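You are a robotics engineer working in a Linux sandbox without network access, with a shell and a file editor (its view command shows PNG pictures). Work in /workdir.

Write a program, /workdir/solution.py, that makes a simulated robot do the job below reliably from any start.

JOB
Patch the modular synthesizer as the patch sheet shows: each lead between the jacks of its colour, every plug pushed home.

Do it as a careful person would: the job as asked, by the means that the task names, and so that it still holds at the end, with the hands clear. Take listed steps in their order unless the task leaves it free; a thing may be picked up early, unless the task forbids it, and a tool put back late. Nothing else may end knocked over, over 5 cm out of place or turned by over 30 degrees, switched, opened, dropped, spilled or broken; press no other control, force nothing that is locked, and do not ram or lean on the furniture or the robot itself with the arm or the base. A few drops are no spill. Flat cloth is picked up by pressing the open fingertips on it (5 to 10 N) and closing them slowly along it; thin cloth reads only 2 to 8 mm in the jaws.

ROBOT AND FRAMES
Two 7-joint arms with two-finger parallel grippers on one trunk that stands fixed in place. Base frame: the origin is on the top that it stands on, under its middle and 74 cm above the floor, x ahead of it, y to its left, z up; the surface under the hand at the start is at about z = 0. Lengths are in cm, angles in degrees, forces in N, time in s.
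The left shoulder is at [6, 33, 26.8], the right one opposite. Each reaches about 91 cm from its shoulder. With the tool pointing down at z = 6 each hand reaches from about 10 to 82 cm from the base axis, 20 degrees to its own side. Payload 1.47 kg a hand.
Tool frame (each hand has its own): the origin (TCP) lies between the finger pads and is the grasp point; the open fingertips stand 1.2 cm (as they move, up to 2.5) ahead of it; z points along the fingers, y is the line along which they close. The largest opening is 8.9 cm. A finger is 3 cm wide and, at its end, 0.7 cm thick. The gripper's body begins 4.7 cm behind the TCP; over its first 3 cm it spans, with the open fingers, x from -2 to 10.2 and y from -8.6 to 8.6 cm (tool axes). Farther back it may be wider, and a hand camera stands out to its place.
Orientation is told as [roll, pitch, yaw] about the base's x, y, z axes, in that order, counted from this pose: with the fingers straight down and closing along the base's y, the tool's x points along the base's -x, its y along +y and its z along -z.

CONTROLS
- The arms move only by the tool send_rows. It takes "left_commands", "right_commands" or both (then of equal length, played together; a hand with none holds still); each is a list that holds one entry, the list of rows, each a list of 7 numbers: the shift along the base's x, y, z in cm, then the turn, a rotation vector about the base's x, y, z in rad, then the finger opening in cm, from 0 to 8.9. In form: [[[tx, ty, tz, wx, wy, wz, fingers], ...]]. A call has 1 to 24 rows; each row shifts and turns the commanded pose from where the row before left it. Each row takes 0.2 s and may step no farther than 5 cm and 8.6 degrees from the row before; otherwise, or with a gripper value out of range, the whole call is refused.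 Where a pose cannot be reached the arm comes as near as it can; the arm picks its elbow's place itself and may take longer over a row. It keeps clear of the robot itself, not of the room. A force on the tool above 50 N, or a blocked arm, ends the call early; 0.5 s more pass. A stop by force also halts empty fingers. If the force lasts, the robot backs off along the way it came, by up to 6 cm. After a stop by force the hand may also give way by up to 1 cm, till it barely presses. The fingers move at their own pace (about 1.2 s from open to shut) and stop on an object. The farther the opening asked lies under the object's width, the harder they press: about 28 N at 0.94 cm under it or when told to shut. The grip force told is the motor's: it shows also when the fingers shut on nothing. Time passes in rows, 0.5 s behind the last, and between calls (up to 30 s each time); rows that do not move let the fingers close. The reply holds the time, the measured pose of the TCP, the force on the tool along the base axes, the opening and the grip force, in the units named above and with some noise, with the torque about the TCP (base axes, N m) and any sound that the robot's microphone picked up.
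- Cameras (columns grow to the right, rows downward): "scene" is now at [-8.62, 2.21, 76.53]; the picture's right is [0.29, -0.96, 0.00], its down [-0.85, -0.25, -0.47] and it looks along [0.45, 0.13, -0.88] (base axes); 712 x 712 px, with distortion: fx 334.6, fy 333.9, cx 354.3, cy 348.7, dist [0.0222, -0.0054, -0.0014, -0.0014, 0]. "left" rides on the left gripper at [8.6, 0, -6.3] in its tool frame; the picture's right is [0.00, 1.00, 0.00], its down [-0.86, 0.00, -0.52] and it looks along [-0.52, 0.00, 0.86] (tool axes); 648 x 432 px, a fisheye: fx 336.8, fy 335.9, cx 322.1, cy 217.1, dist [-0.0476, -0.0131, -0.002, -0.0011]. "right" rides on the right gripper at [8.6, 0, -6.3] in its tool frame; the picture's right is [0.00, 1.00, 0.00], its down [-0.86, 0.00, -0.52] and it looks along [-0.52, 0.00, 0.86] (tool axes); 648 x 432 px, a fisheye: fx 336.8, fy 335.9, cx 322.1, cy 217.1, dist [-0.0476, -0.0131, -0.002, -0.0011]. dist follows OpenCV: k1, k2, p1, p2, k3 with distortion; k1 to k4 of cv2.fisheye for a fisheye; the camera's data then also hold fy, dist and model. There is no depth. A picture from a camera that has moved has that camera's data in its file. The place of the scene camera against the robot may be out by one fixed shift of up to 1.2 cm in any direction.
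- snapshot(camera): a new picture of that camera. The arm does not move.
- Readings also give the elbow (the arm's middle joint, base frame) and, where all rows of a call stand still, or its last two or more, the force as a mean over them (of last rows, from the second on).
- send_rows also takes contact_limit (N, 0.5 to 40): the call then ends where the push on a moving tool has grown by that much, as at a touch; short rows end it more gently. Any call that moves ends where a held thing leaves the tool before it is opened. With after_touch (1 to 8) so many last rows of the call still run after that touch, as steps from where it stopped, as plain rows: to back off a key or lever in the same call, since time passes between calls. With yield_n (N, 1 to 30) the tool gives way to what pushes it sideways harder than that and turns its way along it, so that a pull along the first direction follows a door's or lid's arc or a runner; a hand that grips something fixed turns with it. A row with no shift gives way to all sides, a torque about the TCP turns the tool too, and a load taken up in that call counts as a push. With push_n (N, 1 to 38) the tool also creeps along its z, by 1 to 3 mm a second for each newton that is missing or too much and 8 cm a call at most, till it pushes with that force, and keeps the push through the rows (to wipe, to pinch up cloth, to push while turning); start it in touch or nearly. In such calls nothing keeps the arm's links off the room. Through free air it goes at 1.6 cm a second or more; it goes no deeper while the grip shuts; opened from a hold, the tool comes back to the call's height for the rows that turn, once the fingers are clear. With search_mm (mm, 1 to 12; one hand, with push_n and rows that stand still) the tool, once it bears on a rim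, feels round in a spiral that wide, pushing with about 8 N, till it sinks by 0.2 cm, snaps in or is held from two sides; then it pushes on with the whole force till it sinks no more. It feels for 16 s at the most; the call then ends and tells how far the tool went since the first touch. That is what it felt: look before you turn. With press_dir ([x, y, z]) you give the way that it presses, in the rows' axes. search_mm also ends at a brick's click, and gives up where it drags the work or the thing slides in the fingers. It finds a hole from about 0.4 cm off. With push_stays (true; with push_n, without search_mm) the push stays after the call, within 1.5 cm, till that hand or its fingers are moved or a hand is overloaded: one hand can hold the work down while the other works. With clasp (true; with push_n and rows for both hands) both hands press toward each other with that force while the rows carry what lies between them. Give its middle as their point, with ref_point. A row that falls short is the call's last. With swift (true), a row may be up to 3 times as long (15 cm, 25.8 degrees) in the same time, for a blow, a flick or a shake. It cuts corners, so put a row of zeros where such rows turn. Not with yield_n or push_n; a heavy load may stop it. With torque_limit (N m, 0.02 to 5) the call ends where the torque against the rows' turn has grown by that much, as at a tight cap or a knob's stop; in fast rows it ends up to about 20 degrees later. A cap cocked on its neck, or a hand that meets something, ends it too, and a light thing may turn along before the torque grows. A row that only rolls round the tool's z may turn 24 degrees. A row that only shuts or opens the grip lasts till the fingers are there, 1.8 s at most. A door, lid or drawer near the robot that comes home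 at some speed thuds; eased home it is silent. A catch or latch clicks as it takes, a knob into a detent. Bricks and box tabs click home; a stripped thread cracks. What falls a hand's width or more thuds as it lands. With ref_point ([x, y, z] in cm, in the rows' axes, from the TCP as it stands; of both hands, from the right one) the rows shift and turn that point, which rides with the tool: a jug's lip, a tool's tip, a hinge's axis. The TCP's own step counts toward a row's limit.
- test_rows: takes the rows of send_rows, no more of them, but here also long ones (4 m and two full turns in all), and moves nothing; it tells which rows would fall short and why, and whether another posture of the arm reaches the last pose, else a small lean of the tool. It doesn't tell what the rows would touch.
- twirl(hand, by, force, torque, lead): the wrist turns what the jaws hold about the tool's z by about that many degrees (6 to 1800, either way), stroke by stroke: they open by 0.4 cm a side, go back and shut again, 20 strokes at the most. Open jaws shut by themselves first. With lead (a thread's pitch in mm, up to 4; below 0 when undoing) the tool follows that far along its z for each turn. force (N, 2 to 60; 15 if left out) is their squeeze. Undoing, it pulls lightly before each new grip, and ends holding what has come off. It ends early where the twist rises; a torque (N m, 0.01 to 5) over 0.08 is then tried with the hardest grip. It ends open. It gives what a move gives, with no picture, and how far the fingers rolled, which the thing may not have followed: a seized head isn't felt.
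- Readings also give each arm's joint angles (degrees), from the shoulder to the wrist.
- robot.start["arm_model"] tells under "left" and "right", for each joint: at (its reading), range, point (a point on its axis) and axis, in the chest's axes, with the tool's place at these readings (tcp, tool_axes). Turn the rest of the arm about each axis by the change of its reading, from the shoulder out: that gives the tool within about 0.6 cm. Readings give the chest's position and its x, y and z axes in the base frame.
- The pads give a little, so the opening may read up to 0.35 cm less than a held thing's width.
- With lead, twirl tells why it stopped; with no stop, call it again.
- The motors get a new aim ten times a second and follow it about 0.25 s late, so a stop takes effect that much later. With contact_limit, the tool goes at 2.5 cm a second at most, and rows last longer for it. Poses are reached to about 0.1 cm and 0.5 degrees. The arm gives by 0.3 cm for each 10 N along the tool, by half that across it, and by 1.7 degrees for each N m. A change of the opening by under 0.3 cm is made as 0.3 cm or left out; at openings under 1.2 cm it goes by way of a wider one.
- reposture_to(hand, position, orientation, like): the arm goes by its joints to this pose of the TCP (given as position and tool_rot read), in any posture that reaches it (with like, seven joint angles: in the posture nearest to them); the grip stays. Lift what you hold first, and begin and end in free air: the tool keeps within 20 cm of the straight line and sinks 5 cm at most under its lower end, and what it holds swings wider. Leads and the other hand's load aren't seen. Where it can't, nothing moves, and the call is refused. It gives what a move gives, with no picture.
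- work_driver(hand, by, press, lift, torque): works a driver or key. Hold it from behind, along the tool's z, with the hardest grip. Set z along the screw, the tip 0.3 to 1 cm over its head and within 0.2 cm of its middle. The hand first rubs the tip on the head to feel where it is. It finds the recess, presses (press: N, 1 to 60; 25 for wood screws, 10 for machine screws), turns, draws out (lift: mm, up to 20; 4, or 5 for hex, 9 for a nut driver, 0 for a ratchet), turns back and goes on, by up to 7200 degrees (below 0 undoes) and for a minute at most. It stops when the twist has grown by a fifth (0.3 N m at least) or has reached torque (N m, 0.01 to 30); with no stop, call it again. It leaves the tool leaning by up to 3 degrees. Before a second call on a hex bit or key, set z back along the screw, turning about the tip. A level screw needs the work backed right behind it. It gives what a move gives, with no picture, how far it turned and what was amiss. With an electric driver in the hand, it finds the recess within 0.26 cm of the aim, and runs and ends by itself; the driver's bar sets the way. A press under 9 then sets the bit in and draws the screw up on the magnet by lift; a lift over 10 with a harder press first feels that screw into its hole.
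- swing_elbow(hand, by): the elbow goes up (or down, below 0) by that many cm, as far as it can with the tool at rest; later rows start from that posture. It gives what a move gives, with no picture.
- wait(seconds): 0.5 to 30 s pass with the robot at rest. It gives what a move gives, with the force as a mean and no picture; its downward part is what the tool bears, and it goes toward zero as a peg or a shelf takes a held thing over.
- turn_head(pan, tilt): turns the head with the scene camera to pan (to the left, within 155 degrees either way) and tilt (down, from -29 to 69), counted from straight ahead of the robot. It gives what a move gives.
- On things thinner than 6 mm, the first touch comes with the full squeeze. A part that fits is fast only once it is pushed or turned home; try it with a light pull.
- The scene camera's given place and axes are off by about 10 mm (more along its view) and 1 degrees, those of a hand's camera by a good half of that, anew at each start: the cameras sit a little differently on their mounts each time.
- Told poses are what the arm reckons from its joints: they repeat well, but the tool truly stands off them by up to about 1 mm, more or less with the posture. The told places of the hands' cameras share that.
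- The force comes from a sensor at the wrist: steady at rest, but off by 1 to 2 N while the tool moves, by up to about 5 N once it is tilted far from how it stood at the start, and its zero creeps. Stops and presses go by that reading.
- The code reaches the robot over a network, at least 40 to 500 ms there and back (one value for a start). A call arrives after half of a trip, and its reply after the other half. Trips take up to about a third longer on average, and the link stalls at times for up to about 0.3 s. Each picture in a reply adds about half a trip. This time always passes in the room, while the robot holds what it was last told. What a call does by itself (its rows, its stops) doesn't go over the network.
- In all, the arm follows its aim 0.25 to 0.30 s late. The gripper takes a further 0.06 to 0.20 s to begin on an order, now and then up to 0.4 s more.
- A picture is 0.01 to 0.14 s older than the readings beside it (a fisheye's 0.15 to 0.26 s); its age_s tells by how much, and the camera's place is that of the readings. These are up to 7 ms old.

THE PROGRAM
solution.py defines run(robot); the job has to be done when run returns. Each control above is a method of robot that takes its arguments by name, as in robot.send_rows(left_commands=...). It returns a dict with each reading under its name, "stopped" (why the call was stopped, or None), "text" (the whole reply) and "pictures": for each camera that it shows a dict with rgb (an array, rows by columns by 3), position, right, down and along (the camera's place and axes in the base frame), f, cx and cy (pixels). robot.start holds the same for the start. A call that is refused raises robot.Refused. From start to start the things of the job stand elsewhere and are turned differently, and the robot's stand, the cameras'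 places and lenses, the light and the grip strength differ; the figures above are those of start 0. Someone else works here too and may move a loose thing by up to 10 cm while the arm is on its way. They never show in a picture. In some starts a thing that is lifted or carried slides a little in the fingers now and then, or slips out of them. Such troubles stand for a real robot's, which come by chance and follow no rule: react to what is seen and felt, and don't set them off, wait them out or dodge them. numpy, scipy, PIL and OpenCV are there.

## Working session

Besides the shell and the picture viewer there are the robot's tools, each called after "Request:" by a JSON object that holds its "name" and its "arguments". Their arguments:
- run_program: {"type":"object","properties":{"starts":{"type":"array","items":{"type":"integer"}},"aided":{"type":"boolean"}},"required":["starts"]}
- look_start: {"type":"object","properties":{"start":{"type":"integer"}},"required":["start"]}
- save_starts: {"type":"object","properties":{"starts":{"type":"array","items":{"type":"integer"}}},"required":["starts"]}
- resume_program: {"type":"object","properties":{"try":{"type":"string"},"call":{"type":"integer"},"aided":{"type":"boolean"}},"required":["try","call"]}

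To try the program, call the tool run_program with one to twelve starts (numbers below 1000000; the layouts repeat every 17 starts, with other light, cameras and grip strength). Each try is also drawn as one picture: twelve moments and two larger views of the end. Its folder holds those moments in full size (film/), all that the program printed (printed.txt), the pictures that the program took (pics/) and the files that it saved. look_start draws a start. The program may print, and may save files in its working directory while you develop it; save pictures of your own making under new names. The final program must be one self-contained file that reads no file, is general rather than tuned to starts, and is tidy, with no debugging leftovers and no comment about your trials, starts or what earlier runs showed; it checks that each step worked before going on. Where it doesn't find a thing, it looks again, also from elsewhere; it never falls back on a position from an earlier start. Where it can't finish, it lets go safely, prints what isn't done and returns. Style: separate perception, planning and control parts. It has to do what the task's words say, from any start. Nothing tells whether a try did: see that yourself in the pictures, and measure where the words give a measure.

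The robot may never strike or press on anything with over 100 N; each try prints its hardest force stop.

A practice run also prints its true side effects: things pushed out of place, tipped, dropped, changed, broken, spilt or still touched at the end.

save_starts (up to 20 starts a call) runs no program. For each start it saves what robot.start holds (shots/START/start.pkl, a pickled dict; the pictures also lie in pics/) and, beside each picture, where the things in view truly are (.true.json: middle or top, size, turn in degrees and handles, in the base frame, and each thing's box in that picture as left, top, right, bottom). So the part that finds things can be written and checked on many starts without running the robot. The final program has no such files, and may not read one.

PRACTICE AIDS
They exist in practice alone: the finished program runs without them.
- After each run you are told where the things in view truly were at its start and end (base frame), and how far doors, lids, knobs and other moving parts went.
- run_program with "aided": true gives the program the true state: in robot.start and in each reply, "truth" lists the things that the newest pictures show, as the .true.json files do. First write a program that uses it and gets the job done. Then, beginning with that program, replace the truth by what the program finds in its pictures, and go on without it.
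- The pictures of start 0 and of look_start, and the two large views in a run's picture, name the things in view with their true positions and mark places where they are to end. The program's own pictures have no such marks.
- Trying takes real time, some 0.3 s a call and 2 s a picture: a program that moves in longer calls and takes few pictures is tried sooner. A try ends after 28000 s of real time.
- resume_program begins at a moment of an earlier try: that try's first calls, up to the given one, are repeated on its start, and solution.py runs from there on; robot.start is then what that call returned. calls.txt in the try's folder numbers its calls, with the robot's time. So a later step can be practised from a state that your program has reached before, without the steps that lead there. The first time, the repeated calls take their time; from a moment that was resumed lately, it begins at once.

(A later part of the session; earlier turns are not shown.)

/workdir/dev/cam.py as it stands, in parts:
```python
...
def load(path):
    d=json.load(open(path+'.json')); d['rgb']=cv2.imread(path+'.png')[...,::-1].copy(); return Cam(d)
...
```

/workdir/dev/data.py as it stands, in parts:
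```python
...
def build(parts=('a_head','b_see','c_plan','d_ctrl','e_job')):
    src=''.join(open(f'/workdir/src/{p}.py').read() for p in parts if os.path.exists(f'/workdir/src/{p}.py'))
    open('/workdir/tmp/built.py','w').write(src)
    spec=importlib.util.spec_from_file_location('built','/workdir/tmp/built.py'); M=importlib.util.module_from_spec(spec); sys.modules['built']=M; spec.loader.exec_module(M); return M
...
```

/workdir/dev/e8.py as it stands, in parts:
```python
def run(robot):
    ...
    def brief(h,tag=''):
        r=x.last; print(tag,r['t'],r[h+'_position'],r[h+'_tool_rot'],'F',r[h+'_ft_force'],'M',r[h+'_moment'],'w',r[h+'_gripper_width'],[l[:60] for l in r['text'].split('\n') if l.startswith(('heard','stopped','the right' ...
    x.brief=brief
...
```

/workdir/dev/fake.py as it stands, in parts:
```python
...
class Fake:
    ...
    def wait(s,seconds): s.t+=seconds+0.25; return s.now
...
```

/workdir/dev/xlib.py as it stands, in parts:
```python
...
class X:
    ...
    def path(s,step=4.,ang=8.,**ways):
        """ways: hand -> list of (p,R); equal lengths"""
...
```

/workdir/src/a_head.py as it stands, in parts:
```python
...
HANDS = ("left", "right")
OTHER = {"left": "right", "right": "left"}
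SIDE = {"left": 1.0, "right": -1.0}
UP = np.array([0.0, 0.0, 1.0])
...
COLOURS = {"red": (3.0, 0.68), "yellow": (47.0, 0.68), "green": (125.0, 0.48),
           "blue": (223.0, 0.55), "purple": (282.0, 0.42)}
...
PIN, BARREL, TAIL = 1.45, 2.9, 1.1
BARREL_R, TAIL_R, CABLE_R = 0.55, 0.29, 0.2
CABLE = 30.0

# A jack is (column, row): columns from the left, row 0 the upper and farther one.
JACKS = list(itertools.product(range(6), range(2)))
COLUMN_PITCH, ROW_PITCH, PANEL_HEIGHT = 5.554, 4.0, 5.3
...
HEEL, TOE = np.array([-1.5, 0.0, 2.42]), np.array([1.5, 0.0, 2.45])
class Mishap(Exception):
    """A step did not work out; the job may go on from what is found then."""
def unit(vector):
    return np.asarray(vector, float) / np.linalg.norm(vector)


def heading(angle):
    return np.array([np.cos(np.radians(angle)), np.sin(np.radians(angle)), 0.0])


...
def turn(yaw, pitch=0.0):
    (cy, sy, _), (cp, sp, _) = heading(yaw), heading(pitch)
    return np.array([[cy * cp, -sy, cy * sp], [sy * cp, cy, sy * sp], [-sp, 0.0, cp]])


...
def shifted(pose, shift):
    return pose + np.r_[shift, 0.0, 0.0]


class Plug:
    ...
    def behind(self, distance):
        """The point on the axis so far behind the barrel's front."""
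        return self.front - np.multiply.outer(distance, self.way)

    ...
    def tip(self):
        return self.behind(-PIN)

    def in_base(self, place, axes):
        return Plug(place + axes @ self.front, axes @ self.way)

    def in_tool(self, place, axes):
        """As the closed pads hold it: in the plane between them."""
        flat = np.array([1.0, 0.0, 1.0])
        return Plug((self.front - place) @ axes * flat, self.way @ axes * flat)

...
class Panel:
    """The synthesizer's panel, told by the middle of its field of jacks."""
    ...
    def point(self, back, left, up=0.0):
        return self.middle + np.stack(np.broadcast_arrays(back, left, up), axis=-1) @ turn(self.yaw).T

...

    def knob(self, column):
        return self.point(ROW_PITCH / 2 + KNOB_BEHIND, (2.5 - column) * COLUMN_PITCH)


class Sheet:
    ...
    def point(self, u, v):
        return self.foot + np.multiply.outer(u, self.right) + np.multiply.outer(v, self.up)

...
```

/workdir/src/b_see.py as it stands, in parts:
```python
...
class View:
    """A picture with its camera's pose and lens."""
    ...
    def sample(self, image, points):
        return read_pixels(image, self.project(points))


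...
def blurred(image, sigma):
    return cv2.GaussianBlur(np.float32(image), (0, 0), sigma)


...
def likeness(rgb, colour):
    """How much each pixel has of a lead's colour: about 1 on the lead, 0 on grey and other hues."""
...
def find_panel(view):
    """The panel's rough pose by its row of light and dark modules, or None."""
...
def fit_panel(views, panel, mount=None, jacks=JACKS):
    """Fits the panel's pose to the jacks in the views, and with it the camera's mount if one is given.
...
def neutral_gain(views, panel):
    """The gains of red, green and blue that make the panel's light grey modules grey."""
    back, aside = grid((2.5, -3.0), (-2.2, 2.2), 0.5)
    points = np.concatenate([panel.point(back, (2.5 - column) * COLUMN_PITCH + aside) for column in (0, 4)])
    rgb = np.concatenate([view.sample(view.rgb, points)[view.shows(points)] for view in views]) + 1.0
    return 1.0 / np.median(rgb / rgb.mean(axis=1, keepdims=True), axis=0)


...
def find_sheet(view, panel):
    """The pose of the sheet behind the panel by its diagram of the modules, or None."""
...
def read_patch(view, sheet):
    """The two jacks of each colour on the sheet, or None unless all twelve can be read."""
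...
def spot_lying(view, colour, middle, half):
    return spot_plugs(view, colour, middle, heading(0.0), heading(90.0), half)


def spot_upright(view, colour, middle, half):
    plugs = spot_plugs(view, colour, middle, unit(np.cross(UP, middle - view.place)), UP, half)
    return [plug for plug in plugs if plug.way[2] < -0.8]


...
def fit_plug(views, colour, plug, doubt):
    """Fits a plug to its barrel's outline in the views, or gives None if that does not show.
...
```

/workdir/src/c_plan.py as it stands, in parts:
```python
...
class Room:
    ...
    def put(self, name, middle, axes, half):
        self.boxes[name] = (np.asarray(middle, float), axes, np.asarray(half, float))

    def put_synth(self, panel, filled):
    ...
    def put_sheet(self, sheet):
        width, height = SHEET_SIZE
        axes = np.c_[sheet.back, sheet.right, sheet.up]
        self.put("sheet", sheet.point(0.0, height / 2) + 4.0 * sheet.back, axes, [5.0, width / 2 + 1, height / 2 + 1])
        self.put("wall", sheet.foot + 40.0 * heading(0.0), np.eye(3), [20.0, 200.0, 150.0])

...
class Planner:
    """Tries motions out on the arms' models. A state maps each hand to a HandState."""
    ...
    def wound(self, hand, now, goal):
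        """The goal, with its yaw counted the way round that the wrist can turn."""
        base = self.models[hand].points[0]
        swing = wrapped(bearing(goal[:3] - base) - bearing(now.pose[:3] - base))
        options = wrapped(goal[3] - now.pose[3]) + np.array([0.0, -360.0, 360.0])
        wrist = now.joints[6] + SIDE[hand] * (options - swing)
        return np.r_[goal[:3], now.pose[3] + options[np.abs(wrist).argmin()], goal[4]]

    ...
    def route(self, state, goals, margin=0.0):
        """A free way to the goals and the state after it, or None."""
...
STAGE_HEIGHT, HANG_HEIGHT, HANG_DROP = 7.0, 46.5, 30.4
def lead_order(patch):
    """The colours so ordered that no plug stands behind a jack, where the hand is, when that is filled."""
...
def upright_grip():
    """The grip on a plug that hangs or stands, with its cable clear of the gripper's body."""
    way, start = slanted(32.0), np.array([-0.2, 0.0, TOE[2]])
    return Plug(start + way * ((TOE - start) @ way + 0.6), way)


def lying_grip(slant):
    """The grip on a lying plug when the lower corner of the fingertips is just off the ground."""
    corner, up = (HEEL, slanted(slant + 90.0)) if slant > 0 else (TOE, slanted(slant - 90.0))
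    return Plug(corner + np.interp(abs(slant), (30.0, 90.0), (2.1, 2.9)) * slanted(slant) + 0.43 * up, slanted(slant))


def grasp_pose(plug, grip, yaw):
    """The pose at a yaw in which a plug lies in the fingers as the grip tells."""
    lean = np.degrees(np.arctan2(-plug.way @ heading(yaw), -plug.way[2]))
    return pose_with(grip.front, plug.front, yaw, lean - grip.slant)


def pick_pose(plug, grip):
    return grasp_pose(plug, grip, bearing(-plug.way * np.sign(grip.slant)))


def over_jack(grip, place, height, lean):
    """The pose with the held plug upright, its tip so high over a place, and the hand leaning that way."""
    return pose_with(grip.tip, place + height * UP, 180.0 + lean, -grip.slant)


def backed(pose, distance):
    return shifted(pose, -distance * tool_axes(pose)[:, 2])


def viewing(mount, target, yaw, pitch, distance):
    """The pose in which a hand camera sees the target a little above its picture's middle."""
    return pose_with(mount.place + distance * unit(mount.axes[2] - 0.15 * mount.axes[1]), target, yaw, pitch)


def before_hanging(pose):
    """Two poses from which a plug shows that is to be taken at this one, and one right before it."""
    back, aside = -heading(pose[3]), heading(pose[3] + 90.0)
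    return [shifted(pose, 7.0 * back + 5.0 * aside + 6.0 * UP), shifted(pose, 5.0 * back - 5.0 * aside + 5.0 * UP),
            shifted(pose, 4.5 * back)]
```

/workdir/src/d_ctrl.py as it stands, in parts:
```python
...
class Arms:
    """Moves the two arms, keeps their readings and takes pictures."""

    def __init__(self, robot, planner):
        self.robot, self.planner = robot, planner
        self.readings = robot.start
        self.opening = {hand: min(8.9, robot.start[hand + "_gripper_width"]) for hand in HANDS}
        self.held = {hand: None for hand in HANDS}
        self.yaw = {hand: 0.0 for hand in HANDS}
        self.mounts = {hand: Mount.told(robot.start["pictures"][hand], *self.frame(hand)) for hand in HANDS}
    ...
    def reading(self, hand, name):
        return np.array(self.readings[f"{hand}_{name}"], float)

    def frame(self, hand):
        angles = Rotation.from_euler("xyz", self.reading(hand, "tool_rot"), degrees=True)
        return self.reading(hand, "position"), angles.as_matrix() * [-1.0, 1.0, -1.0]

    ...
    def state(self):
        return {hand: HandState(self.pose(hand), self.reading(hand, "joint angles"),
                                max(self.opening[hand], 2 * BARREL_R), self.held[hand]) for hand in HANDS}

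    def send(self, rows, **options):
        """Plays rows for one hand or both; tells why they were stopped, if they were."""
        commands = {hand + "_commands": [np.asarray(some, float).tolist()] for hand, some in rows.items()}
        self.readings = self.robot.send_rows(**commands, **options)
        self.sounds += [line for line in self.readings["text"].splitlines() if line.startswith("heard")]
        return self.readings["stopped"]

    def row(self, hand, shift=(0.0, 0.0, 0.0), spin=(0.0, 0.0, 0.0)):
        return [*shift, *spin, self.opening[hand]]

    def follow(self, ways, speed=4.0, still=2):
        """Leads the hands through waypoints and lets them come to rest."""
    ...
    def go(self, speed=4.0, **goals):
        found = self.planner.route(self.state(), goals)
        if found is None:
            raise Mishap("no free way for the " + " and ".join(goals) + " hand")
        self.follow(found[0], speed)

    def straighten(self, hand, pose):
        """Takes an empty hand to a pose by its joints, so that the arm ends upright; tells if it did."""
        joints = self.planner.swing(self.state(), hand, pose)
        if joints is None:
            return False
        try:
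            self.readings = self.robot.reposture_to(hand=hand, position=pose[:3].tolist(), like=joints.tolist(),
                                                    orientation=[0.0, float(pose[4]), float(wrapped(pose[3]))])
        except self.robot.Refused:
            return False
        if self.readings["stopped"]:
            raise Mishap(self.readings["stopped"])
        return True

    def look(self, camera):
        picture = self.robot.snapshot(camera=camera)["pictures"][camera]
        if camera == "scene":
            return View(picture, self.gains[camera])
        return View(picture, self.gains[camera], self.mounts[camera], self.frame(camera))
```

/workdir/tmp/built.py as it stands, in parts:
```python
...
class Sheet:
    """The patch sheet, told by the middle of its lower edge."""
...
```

View /workdir/tmp/a.png

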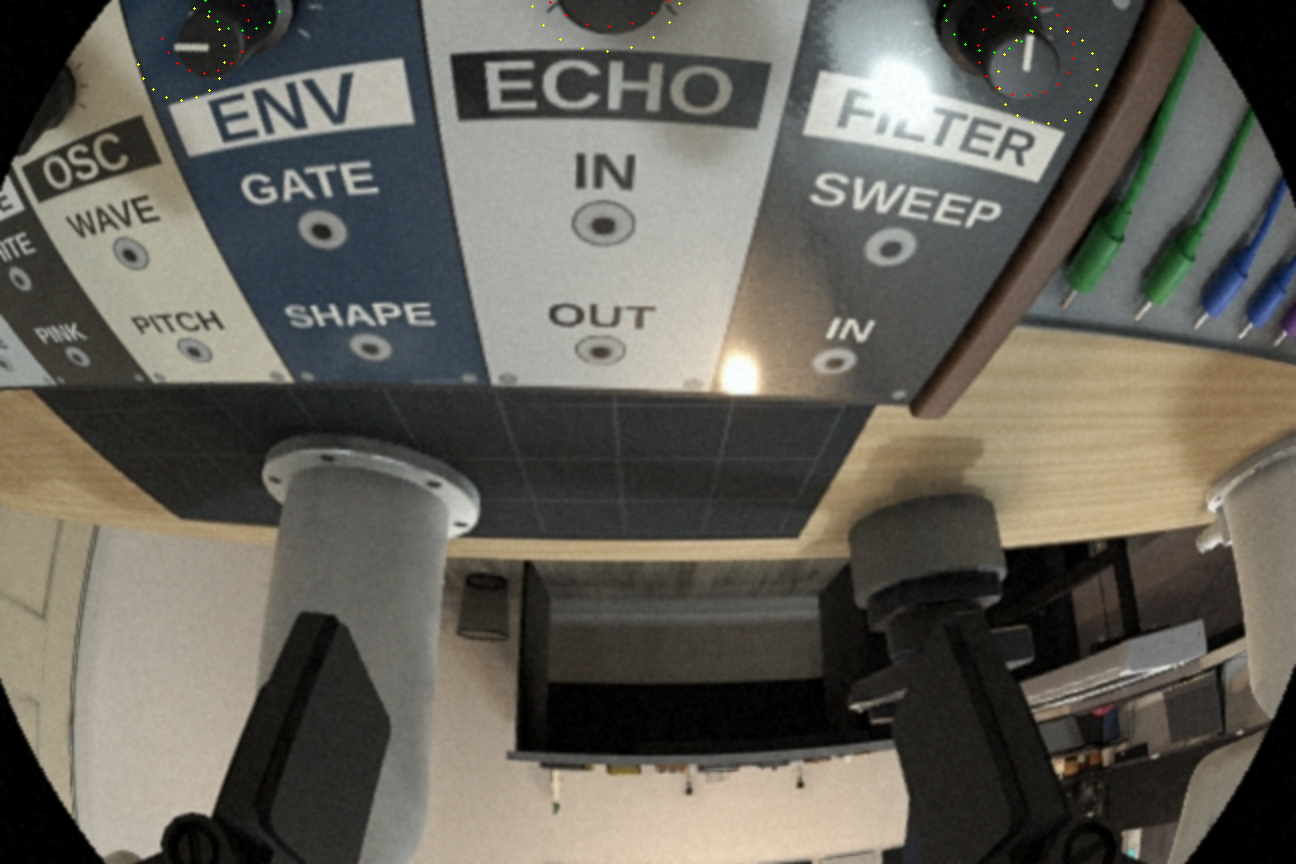

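```bash
cd /workdir && python - <<'E'
s=open('src/b_see.py').read()
s=s.rstrip('\n')+'''


def find_lying(view, colour, middle, half, panel):
    """The plugs of a colour that lie near a place, on the table, in a tray or on the panel."""
    found = []
    for on_panel, height in ((False, LYING_HEIGHT), (True, panel.middle[2] + BARREL_R)):
        for rough in spot_lying(view, colour, np.r_[middle[:2], height], half):
            plug = fit_plug([view], colour, rough, [1.0, 1.0, 0.01, 0.2, 0.2, 0.001])
            if plug and panel.carries(plug.behind(BARREL / 2)) == on_panel:
                found.append(plug)
    return found


def find_hanging(view, colour, middle, half):
    for rough in spot_upright(view, colour, middle, half):
        plug = fit_plug([view], colour, rough, [2.0, 2.0, 2.0, 0.15, 0.15, 0.15])
        if plug:
            return plug
    return None


def held_ends(view, colour, grip):
    """How far behind their places in the grip the front and the rear of the barrel show, or None."""
    place, axes = view.tool_frame
    plug, near = grip.in_base(place, axes), axes @ np.cross([0.0, 1.0, 0.0], grip.way)
    image, cell = likeness(blurred(view.rgb, 0.7), colour), 0.02
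    slides = np.arange(-2.2, 2.21, cell)

    def profile(station, asides, facing):
        points = [plug.behind(station + slides) + y * axes[:, 1] + facing * np.sqrt(BARREL_R ** 2 - y ** 2) * near
                  for y in asides]
        return np.minimum(view.sample(image, np.array(points)), 0.6).mean(axis=0)

    def rise(values, before, after):
        kernel = np.r_[np.full(round(before / cell), -cell / before), np.full(round(after / cell), cell / after)]
        return np.correlate(np.pad(values, (round(before / cell), round(after / cell) - 1), "edge"), kernel)

    front = rise(profile(0.0, (-0.08, 0.0, 0.08), 1.0), 0.3, 0.3)
    rear = rise(-profile(BARREL, (-0.42, 0.42), -1.0), 0.3, 0.3)
    spread = round(0.5 / cell)
    best = np.argmax(front + 0.5 * cv2.dilate(np.float32(rear), np.ones((2 * spread + 1, 1))).ravel())
    if front[best] < 0.25:
        return None
    return slides[best], slides[np.argmax(rear - (np.abs(np.arange(len(rear)) - best) > spread))]

'''
open('src/b_see.py','w').write(s+'\n')
s=open('src/a_head.py').read()
s=s.replace('CABLE = 30.0\n','LYING_HEIGHT = 1.05\n')
s=s.replace('''    def knob(self, column):''','''    def carries(self, place):
        back, left, _ = (place - self.middle) @ turn(self.yaw)
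        return -4.5 < back < 9.7 and abs(left) < 18.0

    def knob(self, column):''')
open('src/a_head.py','w').write(s)
s=open('src/d_ctrl.py').read()
s=s.replace('''    def look(self, camera):''','''    def bring(self, hand, pose):
        """Takes an empty hand to a pose in free air, upright if it can; tells if it got there."""
        if self.straighten(hand, pose):
            return True
        found = self.planner.route(self.state(), {hand: pose})
        if found:
            self.follow(found[0])
        return found is not None

    def nudge(self, hand, shift, rows=1, **options):
        return self.send({hand: [self.row(hand, np.asarray(shift) / rows)] * rows + [self.row(hand)]}, **options)

    def touch(self, hand, shift, step=0.2, force=3.0):
        """Moves slowly till the hand meets something; tells if it did."""
        rows = int(np.ceil(np.linalg.norm(shift) / step))
        return self.send({hand: [self.row(hand, np.asarray(shift) / rows)] * rows}, contact_limit=force) is not None

    def fingers(self, hand, opening):
        self.opening[hand] = opening
        self.send({hand: [self.row(hand)]})
        return self.readings[hand + "_gripper_width"]

    def plug(self, hand):
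        """The held plug in the base frame."""
        return self.held[hand].in_base(*self.frame(hand))

    def look(self, camera):''')
s=s.replace('''        if self.readings["stopped"]:
            raise Mishap(self.readings["stopped"])
        return True
''','''        if self.readings["stopped"]:
            raise Mishap(self.readings["stopped"])
        self.readings = self.robot.wait(seconds=0.5)
        return True
''')
open('src/d_ctrl.py','w').write(s)
E
cat > src/e_job.py <<'E'
class Scout:
    """Takes the cameras to where the things show, and keeps what is known of them."""

    OVERVIEWS = [("right", (30.0, -2.0, 38.0, 0.0, 15.0)), ("right", (32.0, 14.0, 40.0, 0.0, 15.0)),
                 ("left", (32.0, 40.0, 40.0, -90.0, 0.0)), ("right", (34.0, 5.0, 42.0, -90.0, 0.0))]
    REST = {"left": (22.0, 72.0, 40.0, -45.0, 0.0), "right": (30.0, -22.0, 40.0, -90.0, 0.0)}
    SURVEYS = {"right": [(0.0, 20.0, 23.0), (-90.0, 5.0, 20.0), (-180.0, -28.0, 19.0), (-215.0, 0.0, 20.0)],
               "left": [(-40.0, 30.0, 23.0), (-100.0, -15.0, 20.0), (-180.0, -28.0, 19.0), (-150.0, -5.0, 22.0)]}

    def __init__(self, arms):
        self.arms, self.room = arms, arms.planner.room
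        self.panel, self.seated, self.lying = None, {}, {}

    def rest(self, hand):
        return self.arms.bring(hand, np.array(self.REST[hand]))

    def view_from(self, hand, pose):
        return self.arms.look(hand) if self.arms.bring(hand, np.array(pose)) else None

    def place_synth(self, panel):
        self.panel = panel
        self.room.put_synth(panel, self.seated)

    def find_synth(self):
        for hand, pose in self.OVERVIEWS:
            self.rest(OTHER[hand])
            view = self.view_from(hand, pose)
            rough = view and find_panel(view)
            fitted = rough and fit_panel([view], rough)
            if fitted:
                return self.place_synth(Panel(np.r_[fitted[0].middle[:2], PANEL_HEIGHT], fitted[0].yaw))
        raise Mishap("the synthesizer was not found")

    def sheet_views(self):
        yield View(self.arms.robot.start["pictures"]["scene"], np.ones(3))
        for left, yaw in ((-14.0, 0.0), (-24.0, 10.0), (-6.0, -15.0)):
            yield self.view_from("right", np.r_[28.0, self.panel.middle[1] + left, 36.0, yaw, -30.0])
        self.rest("right")
        yield self.arms.look("scene")

    def read_sheet(self):
        for view in filter(None, self.sheet_views()):
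            sheet = find_sheet(view, self.panel)
            patch = sheet and read_patch(view, sheet)
            if patch:
                self.room.put_sheet(sheet)
                return patch
        raise Mishap("the patch sheet could not be read")

    def calibrate(self, hand):
        """Learns the place and the colour cast of a hand's camera from the jacks, seen from several sides."""
        for _ in range(3):
            views, target = [], self.panel.point(0.5, 8.0 * SIDE[hand])
            for angle in self.SURVEYS[hand]:
                found = self.arms.planner.route(self.arms.state(), {hand: viewing(self.arms.mounts[hand], target, *angle)})
                if found:
                    self.arms.follow(found[0])
                    views.append(self.arms.look(hand))
            fitted = len(views) >= 3 and fit_panel(views, self.panel, self.arms.mounts[hand])
            if fitted:
                self.place_synth(fitted[0])
                self.arms.mounts[hand], self.arms.gains[hand] = fitted[1], neutral_gain(views, fitted[0])
                return
            self.find_synth()
        raise Mishap(f"the {hand} camera could not be calibrated")

    def search_side(self, hand, back=-1.0, aside=30.0, distance=29.0):
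        """Looks over the table on a hand's side of the synthesizer and notes the plugs that lie there."""
        target = self.panel.point(back, SIDE[hand] * aside, -4.0)
        view = self.view_from(hand, viewing(self.arms.mounts[hand], target, 0.0, 35.0, distance))
        if view:
            self.lying[hand] = {colour: find_lying(view, colour, target, 24.0, self.panel) for colour in COLOURS}

    def survey(self):
        self.room.put("unknown", [45.0, 20.0, 0.0], np.eye(3), [27.0, 90.0, 14.0])
        self.room.put("unknown far", [75.0, 20.0, 0.0], np.eye(3), [32.0, 90.0, 28.0])
        self.find_synth()
        patch = self.read_sheet()
        del self.room.boxes["unknown"], self.room.boxes["unknown far"]
        self.calibrate("right")
        self.search_side("right")
        self.search_side("left")
        self.calibrate("left")
        return patch

    def find_lead(self, colour):
        """The lying plugs of a lead, the one with most room first, from a fresh look."""
        for hand in sorted(HANDS, key=lambda hand: not self.lying.get(hand, {}).get(colour)):
            self.search_side(hand)
            seen = self.lying.get(hand, {})
            if seen.get(colour):
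                middle = np.mean([plug.front for plugs in seen.values() for plug in plugs], axis=0)
                return sorted(seen[colour], key=lambda plug: np.linalg.norm(plug.front - middle))
        raise Mishap(f"the {colour} lead was not found")

    def confirm_panel(self, view):
        """Corrects the panel's pose from a close view; tells if it still stands about where it stood."""
        fitted = fit_panel([view], self.panel, jacks=[jack for jack in JACKS if jack not in self.seated])
        if fitted:
            self.place_synth(fitted[0])
        return fitted is not None


class Skills:
    """The steps of patching a lead. Each checks its outcome and raises Mishap if that is not as it should be."""

    def __init__(self, arms, scout):
        self.arms, self.scout, self.planner = arms, scout, arms.planner

    def check_grip(self, hand, colour, view):
        """Corrects the grip by how the plug shows between the fingers."""
        grip = self.arms.held[hand]
        ends = held_ends(view, colour, grip)
        if ends is not None:
            self.arms.held[hand] = Plug(grip.behind(ends[0]), grip.way)

    def close_on(self, hand, colour, plug):
        width = self.arms.fingers(hand, 0.0)
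        if not 0.2 < width < 1.6:
            self.arms.fingers(hand, 3.0)
            raise Mishap(f"the {hand} hand missed the {colour} plug")
        self.arms.held[hand] = plug.in_tool(*self.arms.frame(hand))

    # ---- Picking a lead up

    def pick(self, colour):
        arms = self.arms
        plugs = self.scout.find_lead(colour)
        hand = "left" if plugs[0].front[1] > self.scout.panel.middle[1] else "right"
        plug, grip = plugs[0], lying_grip(30.0)
        arms.opening[hand] = 2.5
        for _ in range(4):
            arms.go(**{hand: shifted(pick_pose(plug, grip), 5.0 * UP)})
            view = arms.look(hand)
            seen = find_lying(view, colour, plug.front, 14.0, self.scout.panel)
            if not seen:
                raise Mishap(f"the {colour} plug is gone")
            aimed, plug = plug, min(seen, key=lambda other: np.linalg.norm(other.front - plug.front))
            if np.linalg.norm(plug.front - aimed.front) < 1.5 and plug.way @ aimed.way > 0.98:
                break
        arms.follow({hand: [arms.planner.wound(hand, arms.state()[hand], shifted(pick_pose(plug, grip), 1.0 * UP))]}, 1.5, 0)
        if not arms.touch(hand, -2.2 * UP):
            raise Mishap(f"nothing was felt under the {colour} plug")
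        place, axes = arms.frame(hand)
        ground = min((place + axes @ corner)[2] for corner in (HEEL, TOE))
        arms.nudge(hand, 0.12 * UP)
        self.close_on(hand, colour, Plug(np.r_[plug.front[:2], ground + BARREL_R], plug.way))
        arms.follow({hand: [shifted(arms.pose(hand), 6.0 * UP)]}, 2.0)
        self.check_grip(hand, colour, arms.look(hand))

    # ---- Taking its other end

    def hang(self, holder):
        """Holds the lead up beside the synthesizer; gives the free plug as it should hang then."""
        arms = self.arms
        pose = np.r_[33.0, self.scout.panel.middle[1] - 33.0, HANG_HEIGHT, 180.0 - 20.0 * (holder == "right"), 0.0]
        now = arms.pose(holder)
        arms.go(**{holder: np.r_[max(now[0], 30.0), now[1], HANG_HEIGHT, now[3] - 60.0, 0.0]})
        arms.go(**{holder: pose})
        return Plug(pose[:3] + 4.0 * heading(pose[3]) - HANG_DROP * UP, -UP)

    def take_other_end(self, holder, colour):
        arms, taker = self.arms, OTHER[holder]
        self.scout.rest(taker)
        plug, grip = self.hang(holder), upright_grip()
        yaw = 180.0 + 55.0 * SIDE[taker]
        arms.opening[taker] = 3.2
        self.planner.room.put("cable", plug.behind(12.0), np.eye(3), [1.0, 1.0, 13.5])
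        try:
            arms.go(**{taker: before_hanging(grasp_pose(plug, grip, yaw))[0]})
        finally:
            del self.planner.room.boxes["cable"]
        views = [arms.look(taker)]
        plug = find_hanging(views[0], colour, plug.behind(1.5), 9.0)
        if plug is None:
            raise Mishap(f"the free {colour} plug does not show")
        arms.go(**{taker: before_hanging(grasp_pose(Plug(plug.front, -UP), grip, yaw))[1]})
        views.append(arms.look(taker))
        plug = triangulate(views, colour, plug)
        if plug is None:
            raise Mishap(f"the free {colour} plug does not keep still")
        pose = self.planner.wound(taker, arms.state()[taker], grasp_pose(plug, grip, yaw))
        arms.follow({taker: [before_hanging(pose)[2], pose]}, 2.0)
        self.close_on(taker, colour, plug)
        self.check_grip(taker, colour, arms.look(taker))

    # ---- Plugging in

    def stage(self, hand, jack):
        arms, place, partner = self.arms, self.scout.panel.jack(jack), OTHER[hand]
        lean = 15.0 * SIDE[hand]
        goals = {hand: over_jack(arms.held[hand], place, STAGE_HEIGHT, lean)}
        if arms.held[partner]:
            goals[partner] = over_jack(arms.held[partner], place + 17.0 * heading(90.0 * SIDE[partner]), 10.0,
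                                       30.0 * SIDE[partner])
        arms.go(**goals)

    def enter(self, hand, jack):
        """Pecks round the jack till the pin sinks in."""
        arms, place = self.arms, self.scout.panel.jack(jack)
        arms.nudge(hand, place + 0.6 * UP - arms.plug(hand).tip, 4)
        for offset in search_offsets(arms.pose(hand)[3]):
            arms.nudge(hand, place + offset + 0.35 * UP - arms.plug(hand).tip)
            arms.touch(hand, -1.0 * UP, 0.17, 4.0)
            if place[2] - arms.plug(hand).tip[2] > 0.45:
                return
            arms.nudge(hand, 0.5 * UP)
        raise Mishap("the pin did not find its jack")

    def push_home(self, hand):
        """Pushes in small steps, giving way to side forces; tells if the plug snapped in."""
        arms, force, pressed = self.arms, np.zeros(3), 0.0
        arms.sounds.clear()
        for _ in range(12):
            arms.nudge(hand, np.r_[0.025 * force[:2], -0.25])
            force = arms.reading(hand, "ft_force")
            if any("snap" in sound for sound in arms.sounds) or force[2] > 27.0:
                break
        arms.nudge(hand, np.r_[0.025 * force[:2], 0.045 * force[2]])
        return any("snap" in sound for sound in arms.sounds)

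    def insert(self, hand, colour, jack):
        arms = self.arms
        self.stage(hand, jack)
        view = arms.look(hand)
        self.check_grip(hand, colour, view)
        if not self.scout.confirm_panel(view):
            raise Mishap("the jacks do not show where they were")
        self.enter(hand, jack)
        home = self.push_home(hand)
        arms.held[hand] = None
        arms.fingers(hand, 2.2)
        pose = backed(arms.pose(hand), 5.0)
        arms.follow({hand: [pose, shifted(pose, [0.0, 6.0 * SIDE[hand], 14.0])]}, 3.0, 0)
        self.scout.seated[jack] = colour
        self.scout.place_synth(self.scout.panel)
        if not home:
            print("no snap", jack)
        if hand == "right":
            arms.bring(hand, np.array([32.0, self.scout.panel.middle[1] - 40.0, 36.0, -90.0, 0.0]))


def run(robot):
    arms = Arms(robot, Planner(robot.start))
    scout = Scout(arms)
    skills = Skills(arms, scout)
    patch = scout.survey()
    for colour in lead_order(patch):
        skills.pick(colour)
        skills.take_other_end(next(hand for hand in HANDS if arms.held[hand]), colour)
        for hand, jack in zip(("right", "left"), sorted(patch[colour], reverse=True)):
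            skills.insert(hand, colour, jack)
    for hand in HANDS:
        scout.rest(hand)
E
python - <<'E'
s=open('/workdir/src/b_see.py').read()
s=s.replace('''def held_ends(''','''def triangulate(views, colour, plug):
    """A hanging plug from two views: where the sight lines to it cross, then fitted to both."""
    found = [plug, find_hanging(views[1], colour, plug.behind(BARREL / 2), 6.0)]
    if found[1] is None:
        return None
    sights = [unit(each.front - view.place) for each, view in zip(found, views)]
    across = [np.eye(3) - np.outer(sight, sight) for sight in sights]
    front = np.linalg.solve(sum(across), sum(a @ view.place for a, view in zip(across, views)))
    return fit_plug(views, colour, Plug(front, found[0].way + found[1].way), [1.0, 1.0, 1.0, 0.1, 0.1, 0.1])


def held_ends(''')
open('/workdir/src/b_see.py','w').write(s)
s=open('/workdir/src/c_plan.py').read()
s=s.rstrip('\n')+'''


def search_offsets(yaw):
    """Places round a jack to try the pin at, reaching farthest where the grip is known least."""
    cells = [(0.17 * (along + 0.5 * (across % 2)), 0.15 * across) for along in range(-4, 5) for across in range(-1, 2)]
    cells.sort(key=lambda cell: np.hypot(cell[0], 2.2 * cell[1]))
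    return [along * heading(yaw) + across * heading(yaw + 90.0) for along, across in cells]

'''
open('/workdir/src/c_plan.py','w').write(s+'\n')
E
cat > dev/hook.py <<'E'


# ---- development only: log every call and the program's own estimates
import pickle as _pk, time as _tm, traceback as _tb, functools as _ft
np.set_printoptions(precision=2, suppress=True, linewidth=200)
class _Logged:
    def __init__(s, robot):
        s._r = robot; s.Refused = robot.Refused; s.start = robot.start; s.log = []; s.truth = robot.start.get('truth')
        s._add('start', {}, robot.start); s.t = robot.start.get('t', 0); s.n = 0; s.notes = []
    def _add(s, name, kw, rep):
        d = dict(rep)
        if 'pictures' in d: d['pictures'] = {c: {k: v for k, v in p.items() if k != 'rgb'} for c, p in d['pictures'].items()}
        s.log.append((name, kw, d))
    def __getattr__(s, name):
        f = getattr(s._r, name)
        def call(**kw):
            s.n += 1
            try: rep = f(**kw)
            except s.Refused as e:
                s.log.append((name, kw, {'refused': str(e)})); raise
            s._add(name, kw, rep); s.t = rep.get('t', s.t)
            if rep.get('truth') is not None: s.truth = rep['truth']
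            return rep
        return call
def _plain(x):
    if isinstance(x, Plug): return ('Plug', x.front, x.way)
    if isinstance(x, Panel): return ('Panel', x.middle, x.yaw)
    if isinstance(x, Sheet): return ('Sheet', x.foot, x.yaw)
    if isinstance(x, Mount): return ('Mount', x.place, x.axes)
    if isinstance(x, (list, tuple)): return type(x)(_plain(y) for y in x)
    if isinstance(x, dict): return {k: _plain(v) for k, v in x.items()}
    if x is None or isinstance(x, (str, int, float, np.ndarray, np.generic)): return x
    return type(x).__name__
_A = []
def _traced(name, f):
    @_ft.wraps(f)
    def g(*a, **k):
        if a and isinstance(a[0], (Scout, Skills)) and not _A: _A.append(a[0].arms)
        note = dict(name=name, args=_plain(a), n0=_R.n, t0=_R.t); _R.notes.append(note)
        try: out = f(*a, **k); note['out'] = _plain(out); return out
        except Exception as e: note['error'] = repr(e); raise
        finally:
            note.update(n1=_R.n, t1=_R.t)
            if _A: note.update(held=_plain(_A[0].held), mounts=_plain(_A[0].mounts), gains=dict(_A[0].gains))
    return g
for _c in (Scout, Skills):
    for _n, _f in list(vars(_c).items()):
        if callable(_f) and not _n.startswith('_') and not isinstance(_f, staticmethod): setattr(_c, _n, _traced(_n, _f))
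for _n in ('find_lying', 'find_hanging', 'triangulate', 'held_ends', 'fit_panel', 'find_sheet', 'find_standing', 'side_view_grip'):
    if _n in globals(): globals()[_n] = _traced(_n, globals()[_n])
_run = run
def run(robot):
    global _R
    _R = _Logged(robot)
    try: _run(_R)
    finally:
        _pk.dump(_R.log, open('log.pkl', 'wb')); _pk.dump(_R.notes, open('notes.pkl', 'wb')); print('cpu', round(_tm.process_time(), 1), 't', _R.t)
E
cat > build.sh <<'E'
#!/bin/bash
cd /workdir; cat src/a_head.py src/b_see.py src/c_plan.py src/d_ctrl.py src/e_job.py "$@" > solution.py && python -c "import ast;ast.parse(open('solution.py').read())" && wc -l solution.py
E
chmod +x build.sh; ./build.sh dev/hook.py; python -m pyflakes solution.py 2>&1 | head
```

```text
1293 solution.py
python3.13: No module named pyflakes
```

```bash
cd /workdir && cat > tmp/v2.py <<'E'
import json,glob,numpy as np
for s in range(17):
    T={}
    for k in (s,s+17,s+34):
        for f in glob.glob(f'shots/{k}/pics/*.true.json'):
            d=json.load(open(f)); d=d['things'] if isinstance(d,dict) and 'things' in d else d
            for t in d:
                c=t.get('centre') or t.get('top'); T.setdefault(t['name'],{})[tuple(np.round(c[:2]))]=(c,t.get('yaw'),t.get('size'))
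    f=lambda n:[tuple(v[0][:2]) for v in T.get(n,{}).values()][:2]
    print(s,'syn',f('modular synthesizer')[:1],'sheet',f('patch sheet')[:1],'R',f('red plug'),'Y',f('yellow plug')[:1],'G',f('green plug')[:1],'P',f('purple plug')[-1:],[(n,f(n)[:1]) for n in T if not any(w in n for w in('plug','lead','synth','sheet'))])
E
python tmp/v2.py
```

```text
0 syn [] sheet [] R [(20.7, 57.5), (20.7, 53.5)] Y [(20.7, 49.5)] G [(19.4, -1.9)] P [(19.9, -21.9)] [('teal t-shirt', [(32.3, 73.2)])]
1 syn [] sheet [(50.4, 27.6)] R [(16.6, 67.4), (16.8, 63.4)] Y [(17.0, 59.4)] G [(14.6, 7.5)] P [(15.7, -12.4)] [('teal t-shirt', [(27.2, 83.2)])]
2 syn [] sheet [] R [(15.6, 67.5), (15.6, 63.5)] Y [(15.6, 59.5)] G [(12.7, 8.2)] P [(13.6, -11.8)] [('teal t-shirt', [(27.2, 83.2)]), ('orange polishing cloth', [(26.1, -28.4)])]
3 syn [(30.8, 26.9)] sheet [] R [(27.8, 62.5), (28.0, 58.5)] Y [(28.2, 54.5)] G [(25.7, 3.5)] P [(25.6, -16.5)] []
4 syn [] sheet [] R [(15.7, 57.5), (15.7, 53.5)] Y [(15.7, 49.5)] G [(15.1, -1.6)] P [(15.7, -21.6)] [('teal t-shirt', [(27.3, 73.2)])]
5 syn [] sheet [] R [(15.7, 62.5), (15.7, 58.5)] Y [(15.7, 54.5)] G [(15.7, 3.5)] P [(15.6, -16.5)] [('teal t-shirt', [(27.3, 78.2)])]
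6 syn [] sheet [] R [(17.2, 67.4), (17.3, 63.4)] Y [(17.5, 59.4)] G [(15.7, 8.5)] P [(15.6, -11.5)] [('teal t-shirt', [(27.3, 83.2)])]
7 syn [] sheet [] R [(19.8, 62.5), (19.9, 58.5)] Y [(20.0, 54.5)] G [(20.7, 3.5)] P [(20.6, -16.5)] [('teal t-shirt', [(32.2, 78.2)])]
8 syn [] sheet [(55.1, 20.7)] R [(20.7, 62.5), (20.7, 58.5)] Y [(20.7, 54.5)] G [(20.7, 3.5)] P [(20.6, -16.5)] [('teal t-shirt', [(32.3, 78.2)])]
9 syn [(32.3, 26.3)] sheet [] R [(25.7, 62.5), (25.7, 58.5)] Y [(25.7, 54.5)] G [(26.1, 2.4)] P [(23.3, -17.4)] []
10 syn [] sheet [] R [(25.7, 67.5), (25.7, 63.5)] Y [(25.7, 59.5)] G [(25.7, 8.5)] P [(25.6, -11.5)] [('teal t-shirt', [(37.3, 83.2)])]
11 syn [] sheet [] R [(20.9, 67.3), (21.0, 63.3)] Y [(21.2, 59.3)] G [(20.2, 7.8)] P [(19.5, -12.2)] [('teal t-shirt', [(32.3, 83.2)])]
12 syn [] sheet [] R [(20.7, 57.5), (20.7, 53.5)] Y [(20.7, 49.5)] G [(21.4, -2.2)] P [(19.7, -22.1)] [('teal t-shirt', [(32.3, 73.2)])]
13 syn [] sheet [] R [(15.7, 62.5), (15.7, 58.5)] Y [(15.7, 54.5)] G [(15.7, 3.5)] P [(15.6, -16.5)] [('teal t-shirt', [(27.3, 78.2)])]
14 syn [] sheet [(57.9, 24.1)] R [(20.6, 67.5), (20.6, 63.5)] Y [(20.6, 59.5)] G [(20.6, 8.5)] P [(20.6, -11.5)] []
15 syn [] sheet [(57.1, 20.0)] R [(20.6, 62.5), (20.6, 58.5)] Y [(20.6, 54.5)] G [(21.3, 2.4)] P [(18.2, -17.3)] [('teal t-shirt', [(32.2, 78.2)])]
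16 syn [] sheet [] R [(20.7, 62.5), (20.7, 58.5)] Y [(20.7, 54.5)] G [(22.5, 2.5)] P [(18.9, -17.1)] [('teal t-shirt', [(32.3, 78.2)])]
```

```bash
cd /workdir && cat > dev/plansim.py <<'E'
"""Runs the job on a kinematic stand-in with perfect perception, to check the planning."""
import sys,time,pickle,glob,json; sys.path.insert(0,'/workdir/dev')
from data import *
from fake import Fake
M=build(); np.set_printoptions(precision=1,suppress=True,linewidth=200)
LAY=[(20.7,57.5,19.4,-1.9),(16.6,67.4,14.6,7.5),(15.6,67.5,12.7,8.2),(27.8,62.5,25.7,3.5),(15.7,57.5,15.1,-1.6),(15.7,62.5,15.7,3.5),(17.2,67.4,15.7,8.5),(19.8,62.5,20.7,3.5),(20.7,62.5,20.7,3.5),(25.7,62.5,26.1,2.4),(25.7,67.5,25.7,8.5),(20.9,67.3,20.2,7.8),(20.7,57.5,21.4,-2.2),(15.7,62.5,15.7,3.5),(20.6,67.5,20.6,8.5),(20.6,62.5,21.3,2.4),(20.7,62.5,22.5,2.5)]
PATCH={'red':[(0,0),(2,1)],'yellow':[(0,1),(3,0)],'green':[(2,0),(4,0)],'blue':[(3,1),(5,0)],'purple':[(4,1),(5,1)]}
class W(Fake):
    def send_rows(s,**kw):
        h=[h for h in M.HANDS if h+'_commands' in kw][0]; rows=kw[h+'_commands'][0]; stop=None
        if 'contact_limit' in kw:
            for r in rows:
                now=Fake.send_rows(s,**{h+'_commands':[[r]]}); s.t-=0.75; p,R=frame(now,h)
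                if min((p+R@c)[2] for c in(M.HEEL,M.TOE))<0.55: stop='touch'; break
            s.t+=0.75
        else: now=Fake.send_rows(s,**kw)
        for g in M.HANDS:
            if g+'_commands' in kw: now[g+'_gripper_width']=max(1.13,kw[g+'_commands'][0][-1][6])
            now[g+'_ft_force']=[0,0,0]
        now['stopped']=stop
        if s.arms.held[h] and s.arms.plug(h).tip[2]<3.9 and abs(s.arms.plug(h).way[2])>0.9: now['text']='heard: snap'
        s.q.append((now['left_joint angles'],now['right_joint angles']))
        return now
def trial(k,seed=0,verbose=False):
    rng=np.random.default_rng(k+100*seed); lx,ly,rx,ry=LAY[k]
    st=pickle.load(open(f'/workdir/shots/{k}/start.pkl','rb')); f=W(M,st); f.q=[]
    panel=M.Panel([min(lx,rx)+2.9+rng.uniform(-1,2),ly-35.5+rng.uniform(-1,1),5.3],rng.uniform(-6,6))
    sheet=M.Sheet([panel.middle[0]+2.6+rng.uniform(17,22),panel.middle[1]+rng.uniform(-8,0),0],rng.uniform(-5,5))
    P=lambda x,y:M.Plug([x-1.1,y,1.05],-M.heading(rng.uniform(-6,6)))
    lying={'red':[P(lx,ly),P(lx,ly-4)],'yellow':[P(lx,ly-8),P(lx,ly-12)],'green':[P(rx,ry),P(rx,ry-4)],'blue':[P(rx,ry-8),P(rx,ry-12)],'purple':[P(rx,ry-16),P(rx,ry-20)]}
    M.find_panel=lambda v:panel; M.fit_panel=lambda v,p,m=None,jacks=None:(panel,m); M.find_sheet=lambda v,p:sheet; M.read_patch=lambda v,s:PATCH
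    M.neutral_gain=lambda v,p:np.ones(3)
    M.find_lying=lambda v,c,m,h,p:[q for q in lying[c] if np.abs(q.front-m)[:2].max()<h and c not in f.scout.seated.values()]
    def hanging(*a):
        h=max((h for h in M.HANDS if f.arms.held[h]),key=lambda h:f.arms.pose(h)[2]); p=f.arms.pose(h)
        return M.Plug(p[:3]+4.5*M.heading(p[3]+10)-30.4*M.UP,[0.09,0.05,-1])
    M.find_hanging=hanging; M.triangulate=hanging; M.held_ends=lambda *a:(0.,0.)
    M.find_standing=lambda v,c,place:M.Plug(place,-M.UP)
    init=M.Scout.__init__
    def spy(self,arms): init(self,arms); f.scout=self; f.arms=arms
    M.Scout.__init__=spy; t=time.time()
    try: M.run(f); res='ok'
    except M.Mishap as e:
        import traceback; res='MISHAP %s %s'%(e,[x.name for x in traceback.extract_tb(e.__traceback__)][2:])
    M.Scout.__init__=init
    print(k,panel.middle[:2],res,len(f.scout.seated),'t',round(f.t),'cpu',round(time.time()-t,1),flush=True)
    return f
if __name__=='__main__':
    for k in (map(int,sys.argv[1:]) if sys.argv[1:] else range(17)): trial(k)
E
timeout 500 python dev/plansim.py
```

```text
0 [23.2 21.5] MISHAP no free way for the left hand ['take_other_end', 'hang', 'go'] 4 t 234 cpu 3.1
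1 [18.  32.8] ok 10 t 449 cpu 5.1
2 [15.4 31.6] MISHAP no free way for the left hand ['take_other_end', 'hang', 'go'] 4 t 255 cpu 5.3
3 [27.9 26.5] ok 10 t 457 cpu 4.6
4 [19.8 22. ] MISHAP no free way for the left hand ['take_other_end', 'hang', 'go'] 4 t 245 cpu 4.0
5 [20.  27.6] ok 10 t 466 cpu 5.9
6 [19.2 31.6] ok 10 t 460 cpu 5.4
7 [23.6 27.8] ok 10 t 460 cpu 5.0
8 [23.6 28. ] ok 10 t 459 cpu 4.7
9 [30.2 26.6] ok 10 t 457 cpu 4.8
10 [30.5 31.4] MISHAP no free way for the right and left hand ['insert', 'stage', 'go'] 6 t 331 cpu 4.4
11 [22.5 31.8] ok 10 t 460 cpu 5.1
12 [23.4 22.9] MISHAP no free way for the left hand ['take_other_end', 'hang', 'go'] 4 t 229 cpu 3.0
13 [20.2 27.7] ok 10 t 461 cpu 4.8
14 [25.  31.7] ok 10 t 460 cpu 5.3
15 [24.6 27.6] ok 10 t 456 cpu 4.5
16 [24.3 26.9] ok 10 t 461 cpu 5.0
```

Request:
{"name": "run_program", "arguments": {"starts": [3,5], "aided": true}}

```text
start 3: the program crashed; ended at 234 s after 135 calls; force stops 0; side effects: synth purple lead a is still touched; synth purple lead b is still touched; picture: runs/014_start3/film.png
truly, at the start (base frame, cm): red patch lead middle [37.7, 60.9, 0.8]; red plug middle [27.8, 62.5, 1.1], turned -87.0 degrees; red plug middle [28.0, 58.5, 1.1], turned -87.0 degrees; yellow patch lead middle [38.0, 52.9, 0.8]; yellow plug middle [28.2, 54.5, 1.1], turned -87.0 degrees; yellow plug middle [28.4, 50.5, 1.1], turned -87.0 degrees; green patch lead middle [35.4, 1.5, 0.8]; green plug middle [25.7, 3.5, 1.1], turned -90.0 degrees; green plug middle [25.6, -0.5, 1.1], turned -90.0 degrees; blue patch lead middle [35.4, -6.5, 0.8]; blue plug middle [25.6, -4.5, 1.1], turned -90.0 degrees; blue plug middle [25.6, -8.5, 1.1], turned -90.0 degrees; purple patch lead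 middle [35.4, -14.5, 0.8]; purple plug middle [25.6, -12.5, 1.1], turned -90.0 degrees; purple plug middle [25.6, -16.5, 1.1], turned -90.0 degrees; modular synthesizer middle [30.8, 26.9, 3.3], turned -93.0 degrees
truly, at the end (base frame, cm): red patch lead middle [37.7, 60.9, 0.8]; red plug middle [28.0, 58.5, 1.1], turned -87.0 degrees; yellow patch lead middle [38.0, 52.9, 0.8]; yellow plug middle [28.2, 54.5, 1.1], turned -87.0 degrees; yellow plug middle [28.4, 50.5, 1.1], turned -87.0 degrees; green patch lead middle [35.4, 1.5, 0.8]; green plug middle [25.7, 3.5, 1.1], turned -90.0 degrees; green plug middle [25.6, -0.5, 1.1], turned -90.0 degrees; blue patch lead middle [35.4, -6.5, 0.8]; blue plug middle [25.6, -4.5, 1.1], turned -90.0 degrees; blue plug middle [25.6, -8.5, 1.1], turned -90.0 degrees; purple patch lead middle [21.8, 22.8, 14.8]; purple plug middle [24.4, 13.4, 8.3], turned 76.0 degrees; purple plug middle [25.0, 30.4, 17.8], turned -167.0 degrees; modular synthesizer middle [30.8, 26.9, 3.3], turned -93.0 degrees; wide lead tray middle [33.0, -6.5, 0.5], turned -90.0 degrees
cpu 28.1 t 233.6
Traceback (most recent call last):
  File "solution.py", line 1291, in run
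    try: _run(_R)
         ~~~~^^^^
  File "solution.py", line 1234, in run
    skills.insert(hand, colour, jack)
    ~~~~~~~~~~~~~^^^^^^^^^^^^^^^^^^^^
  File "solution.py", line 1276, in g
    try: out = f(*a, **k); note['out'] = _plain(out); return out
               ~^^^^^^^^^
  File "solution.py", line 1211, in insert
    self.enter(hand, jack)
    ~~~~~~~~~~^^^^^^^^^^^^
  File "solution.py", line 1276, in g
    try: out = f(*a, **k); note['out'] = _plain(out); return out
               ~^^^^^^^^^
  File "solution.py", line 1190, in enter
    raise Mishap("the pin did not find its jack")
<run_path>.Mishap: the pin did not find its jack

start 5: the program crashed; ended at 266 s after 150 calls; force stops 0; side effects: synth purple lead b is still touched; picture: runs/014_start5/film.png
truly, at the start (base frame, cm): red patch lead middle [25.4, 60.5, 0.8]; red plug middle [15.7, 62.5, 1.1], turned -90.0 degrees; red plug middle [15.7, 58.5, 1.1], turned -90.0 degrees; yellow patch lead middle [25.4, 52.5, 0.8]; yellow plug middle [15.7, 54.5, 1.1], turned -90.0 degrees; yellow plug middle [15.7, 50.5, 1.1], turned -90.0 degrees; green patch lead middle [25.4, 1.5, 0.8]; green plug middle [15.7, 3.5, 1.1], turned -90.0 degrees; green plug middle [15.6, -0.5, 1.1], turned -90.0 degrees; blue patch lead middle [25.4, -6.5, 0.8]; blue plug middle [15.6, -4.5, 1.1], turned -90.0 degrees; blue plug middle [15.6, -8.5, 1.1], turned -90.0 degrees; purple patch lead middle [25.4, -14.5, 0.8]; purple plug middle [15.6, -12.5, 1.1], turned -90.0 degrees; purple plug middle [15.6, -16.5, 1.1], turned -90.0 degrees; teal t-shirt middle [27.3, 78.2, 4.8], its own corners (two of the hem, then the upper outer ends) [[28.1, 68.8, 0.7], [25.4, 79.2, 0.6], [40.2, 70.1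, 1.6], [21.3, 71.3, 0.5]], the middle of its top edge [30.5, 89.2, 0.9], 12% lying open
truly, at the end (base frame, cm): red patch lead middle [25.4, 60.5, 0.8]; yellow patch lead middle [25.4, 52.5, 0.8]; green patch lead middle [25.4, 1.5, 0.8]; green plug middle [15.7, 3.5, 1.1], turned -90.0 degrees; green plug middle [15.6, -0.5, 1.1], turned -90.0 degrees; blue patch lead middle [25.4, -6.5, 0.8]; blue plug middle [15.6, -4.5, 1.1], turned -90.0 degrees; blue plug middle [15.6, -8.5, 1.1], turned -90.0 degrees; purple patch lead middle [15.3, 15.7, 7.4]; purple plug middle [19.2, 12.8, 6.4], turned 76.0 degrees; purple plug middle [18.2, 18.0, 8.2], turned -172.0 degrees; modular synthesizer middle [23.3, 26.9, 3.3], turned -87.0 degrees; wide lead tray middle [23.0, -6.5, 0.5], turned -90.0 degrees; patch sheet middle [51.6, 21.5, 13.3], turned -86.0 degrees; narrow lead tray middle [23.0, 56.5, 0.5], turned -90.0 degrees; orange polishing cloth middle [26.1, -33.5, 1.7], its own corners [[19.6, -27.3, 0.1], [17.1, -34.9, 0.6], [34.2, -35.6, 0.1], [30.6, -24.4, 0.1]], 26% lying open
cpu 27.9 t 266.1
Traceback (most recent call last):
  File "solution.py", line 1291, in run
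    try: _run(_R)
         ~~~~^^^^
  File "solution.py", line 1234, in run
    skills.insert(hand, colour, jack)
    ~~~~~~~~~~~~~^^^^^^^^^^^^^^^^^^^^
  File "solution.py", line 1276, in g
    try: out = f(*a, **k); note['out'] = _plain(out); return out
               ~^^^^^^^^^
  File "solution.py", line 1211, in insert
    self.enter(hand, jack)
    ~~~~~~~~~~^^^^^^^^^^^^
  File "solution.py", line 1276, in g
    try: out = f(*a, **k); note['out'] = _plain(out); return out
               ~^^^^^^^^^
  File "solution.py", line 1190, in enter
    raise Mishap("the pin did not find its jack")
<run_path>.Mishap: the pin did not find its jack
```

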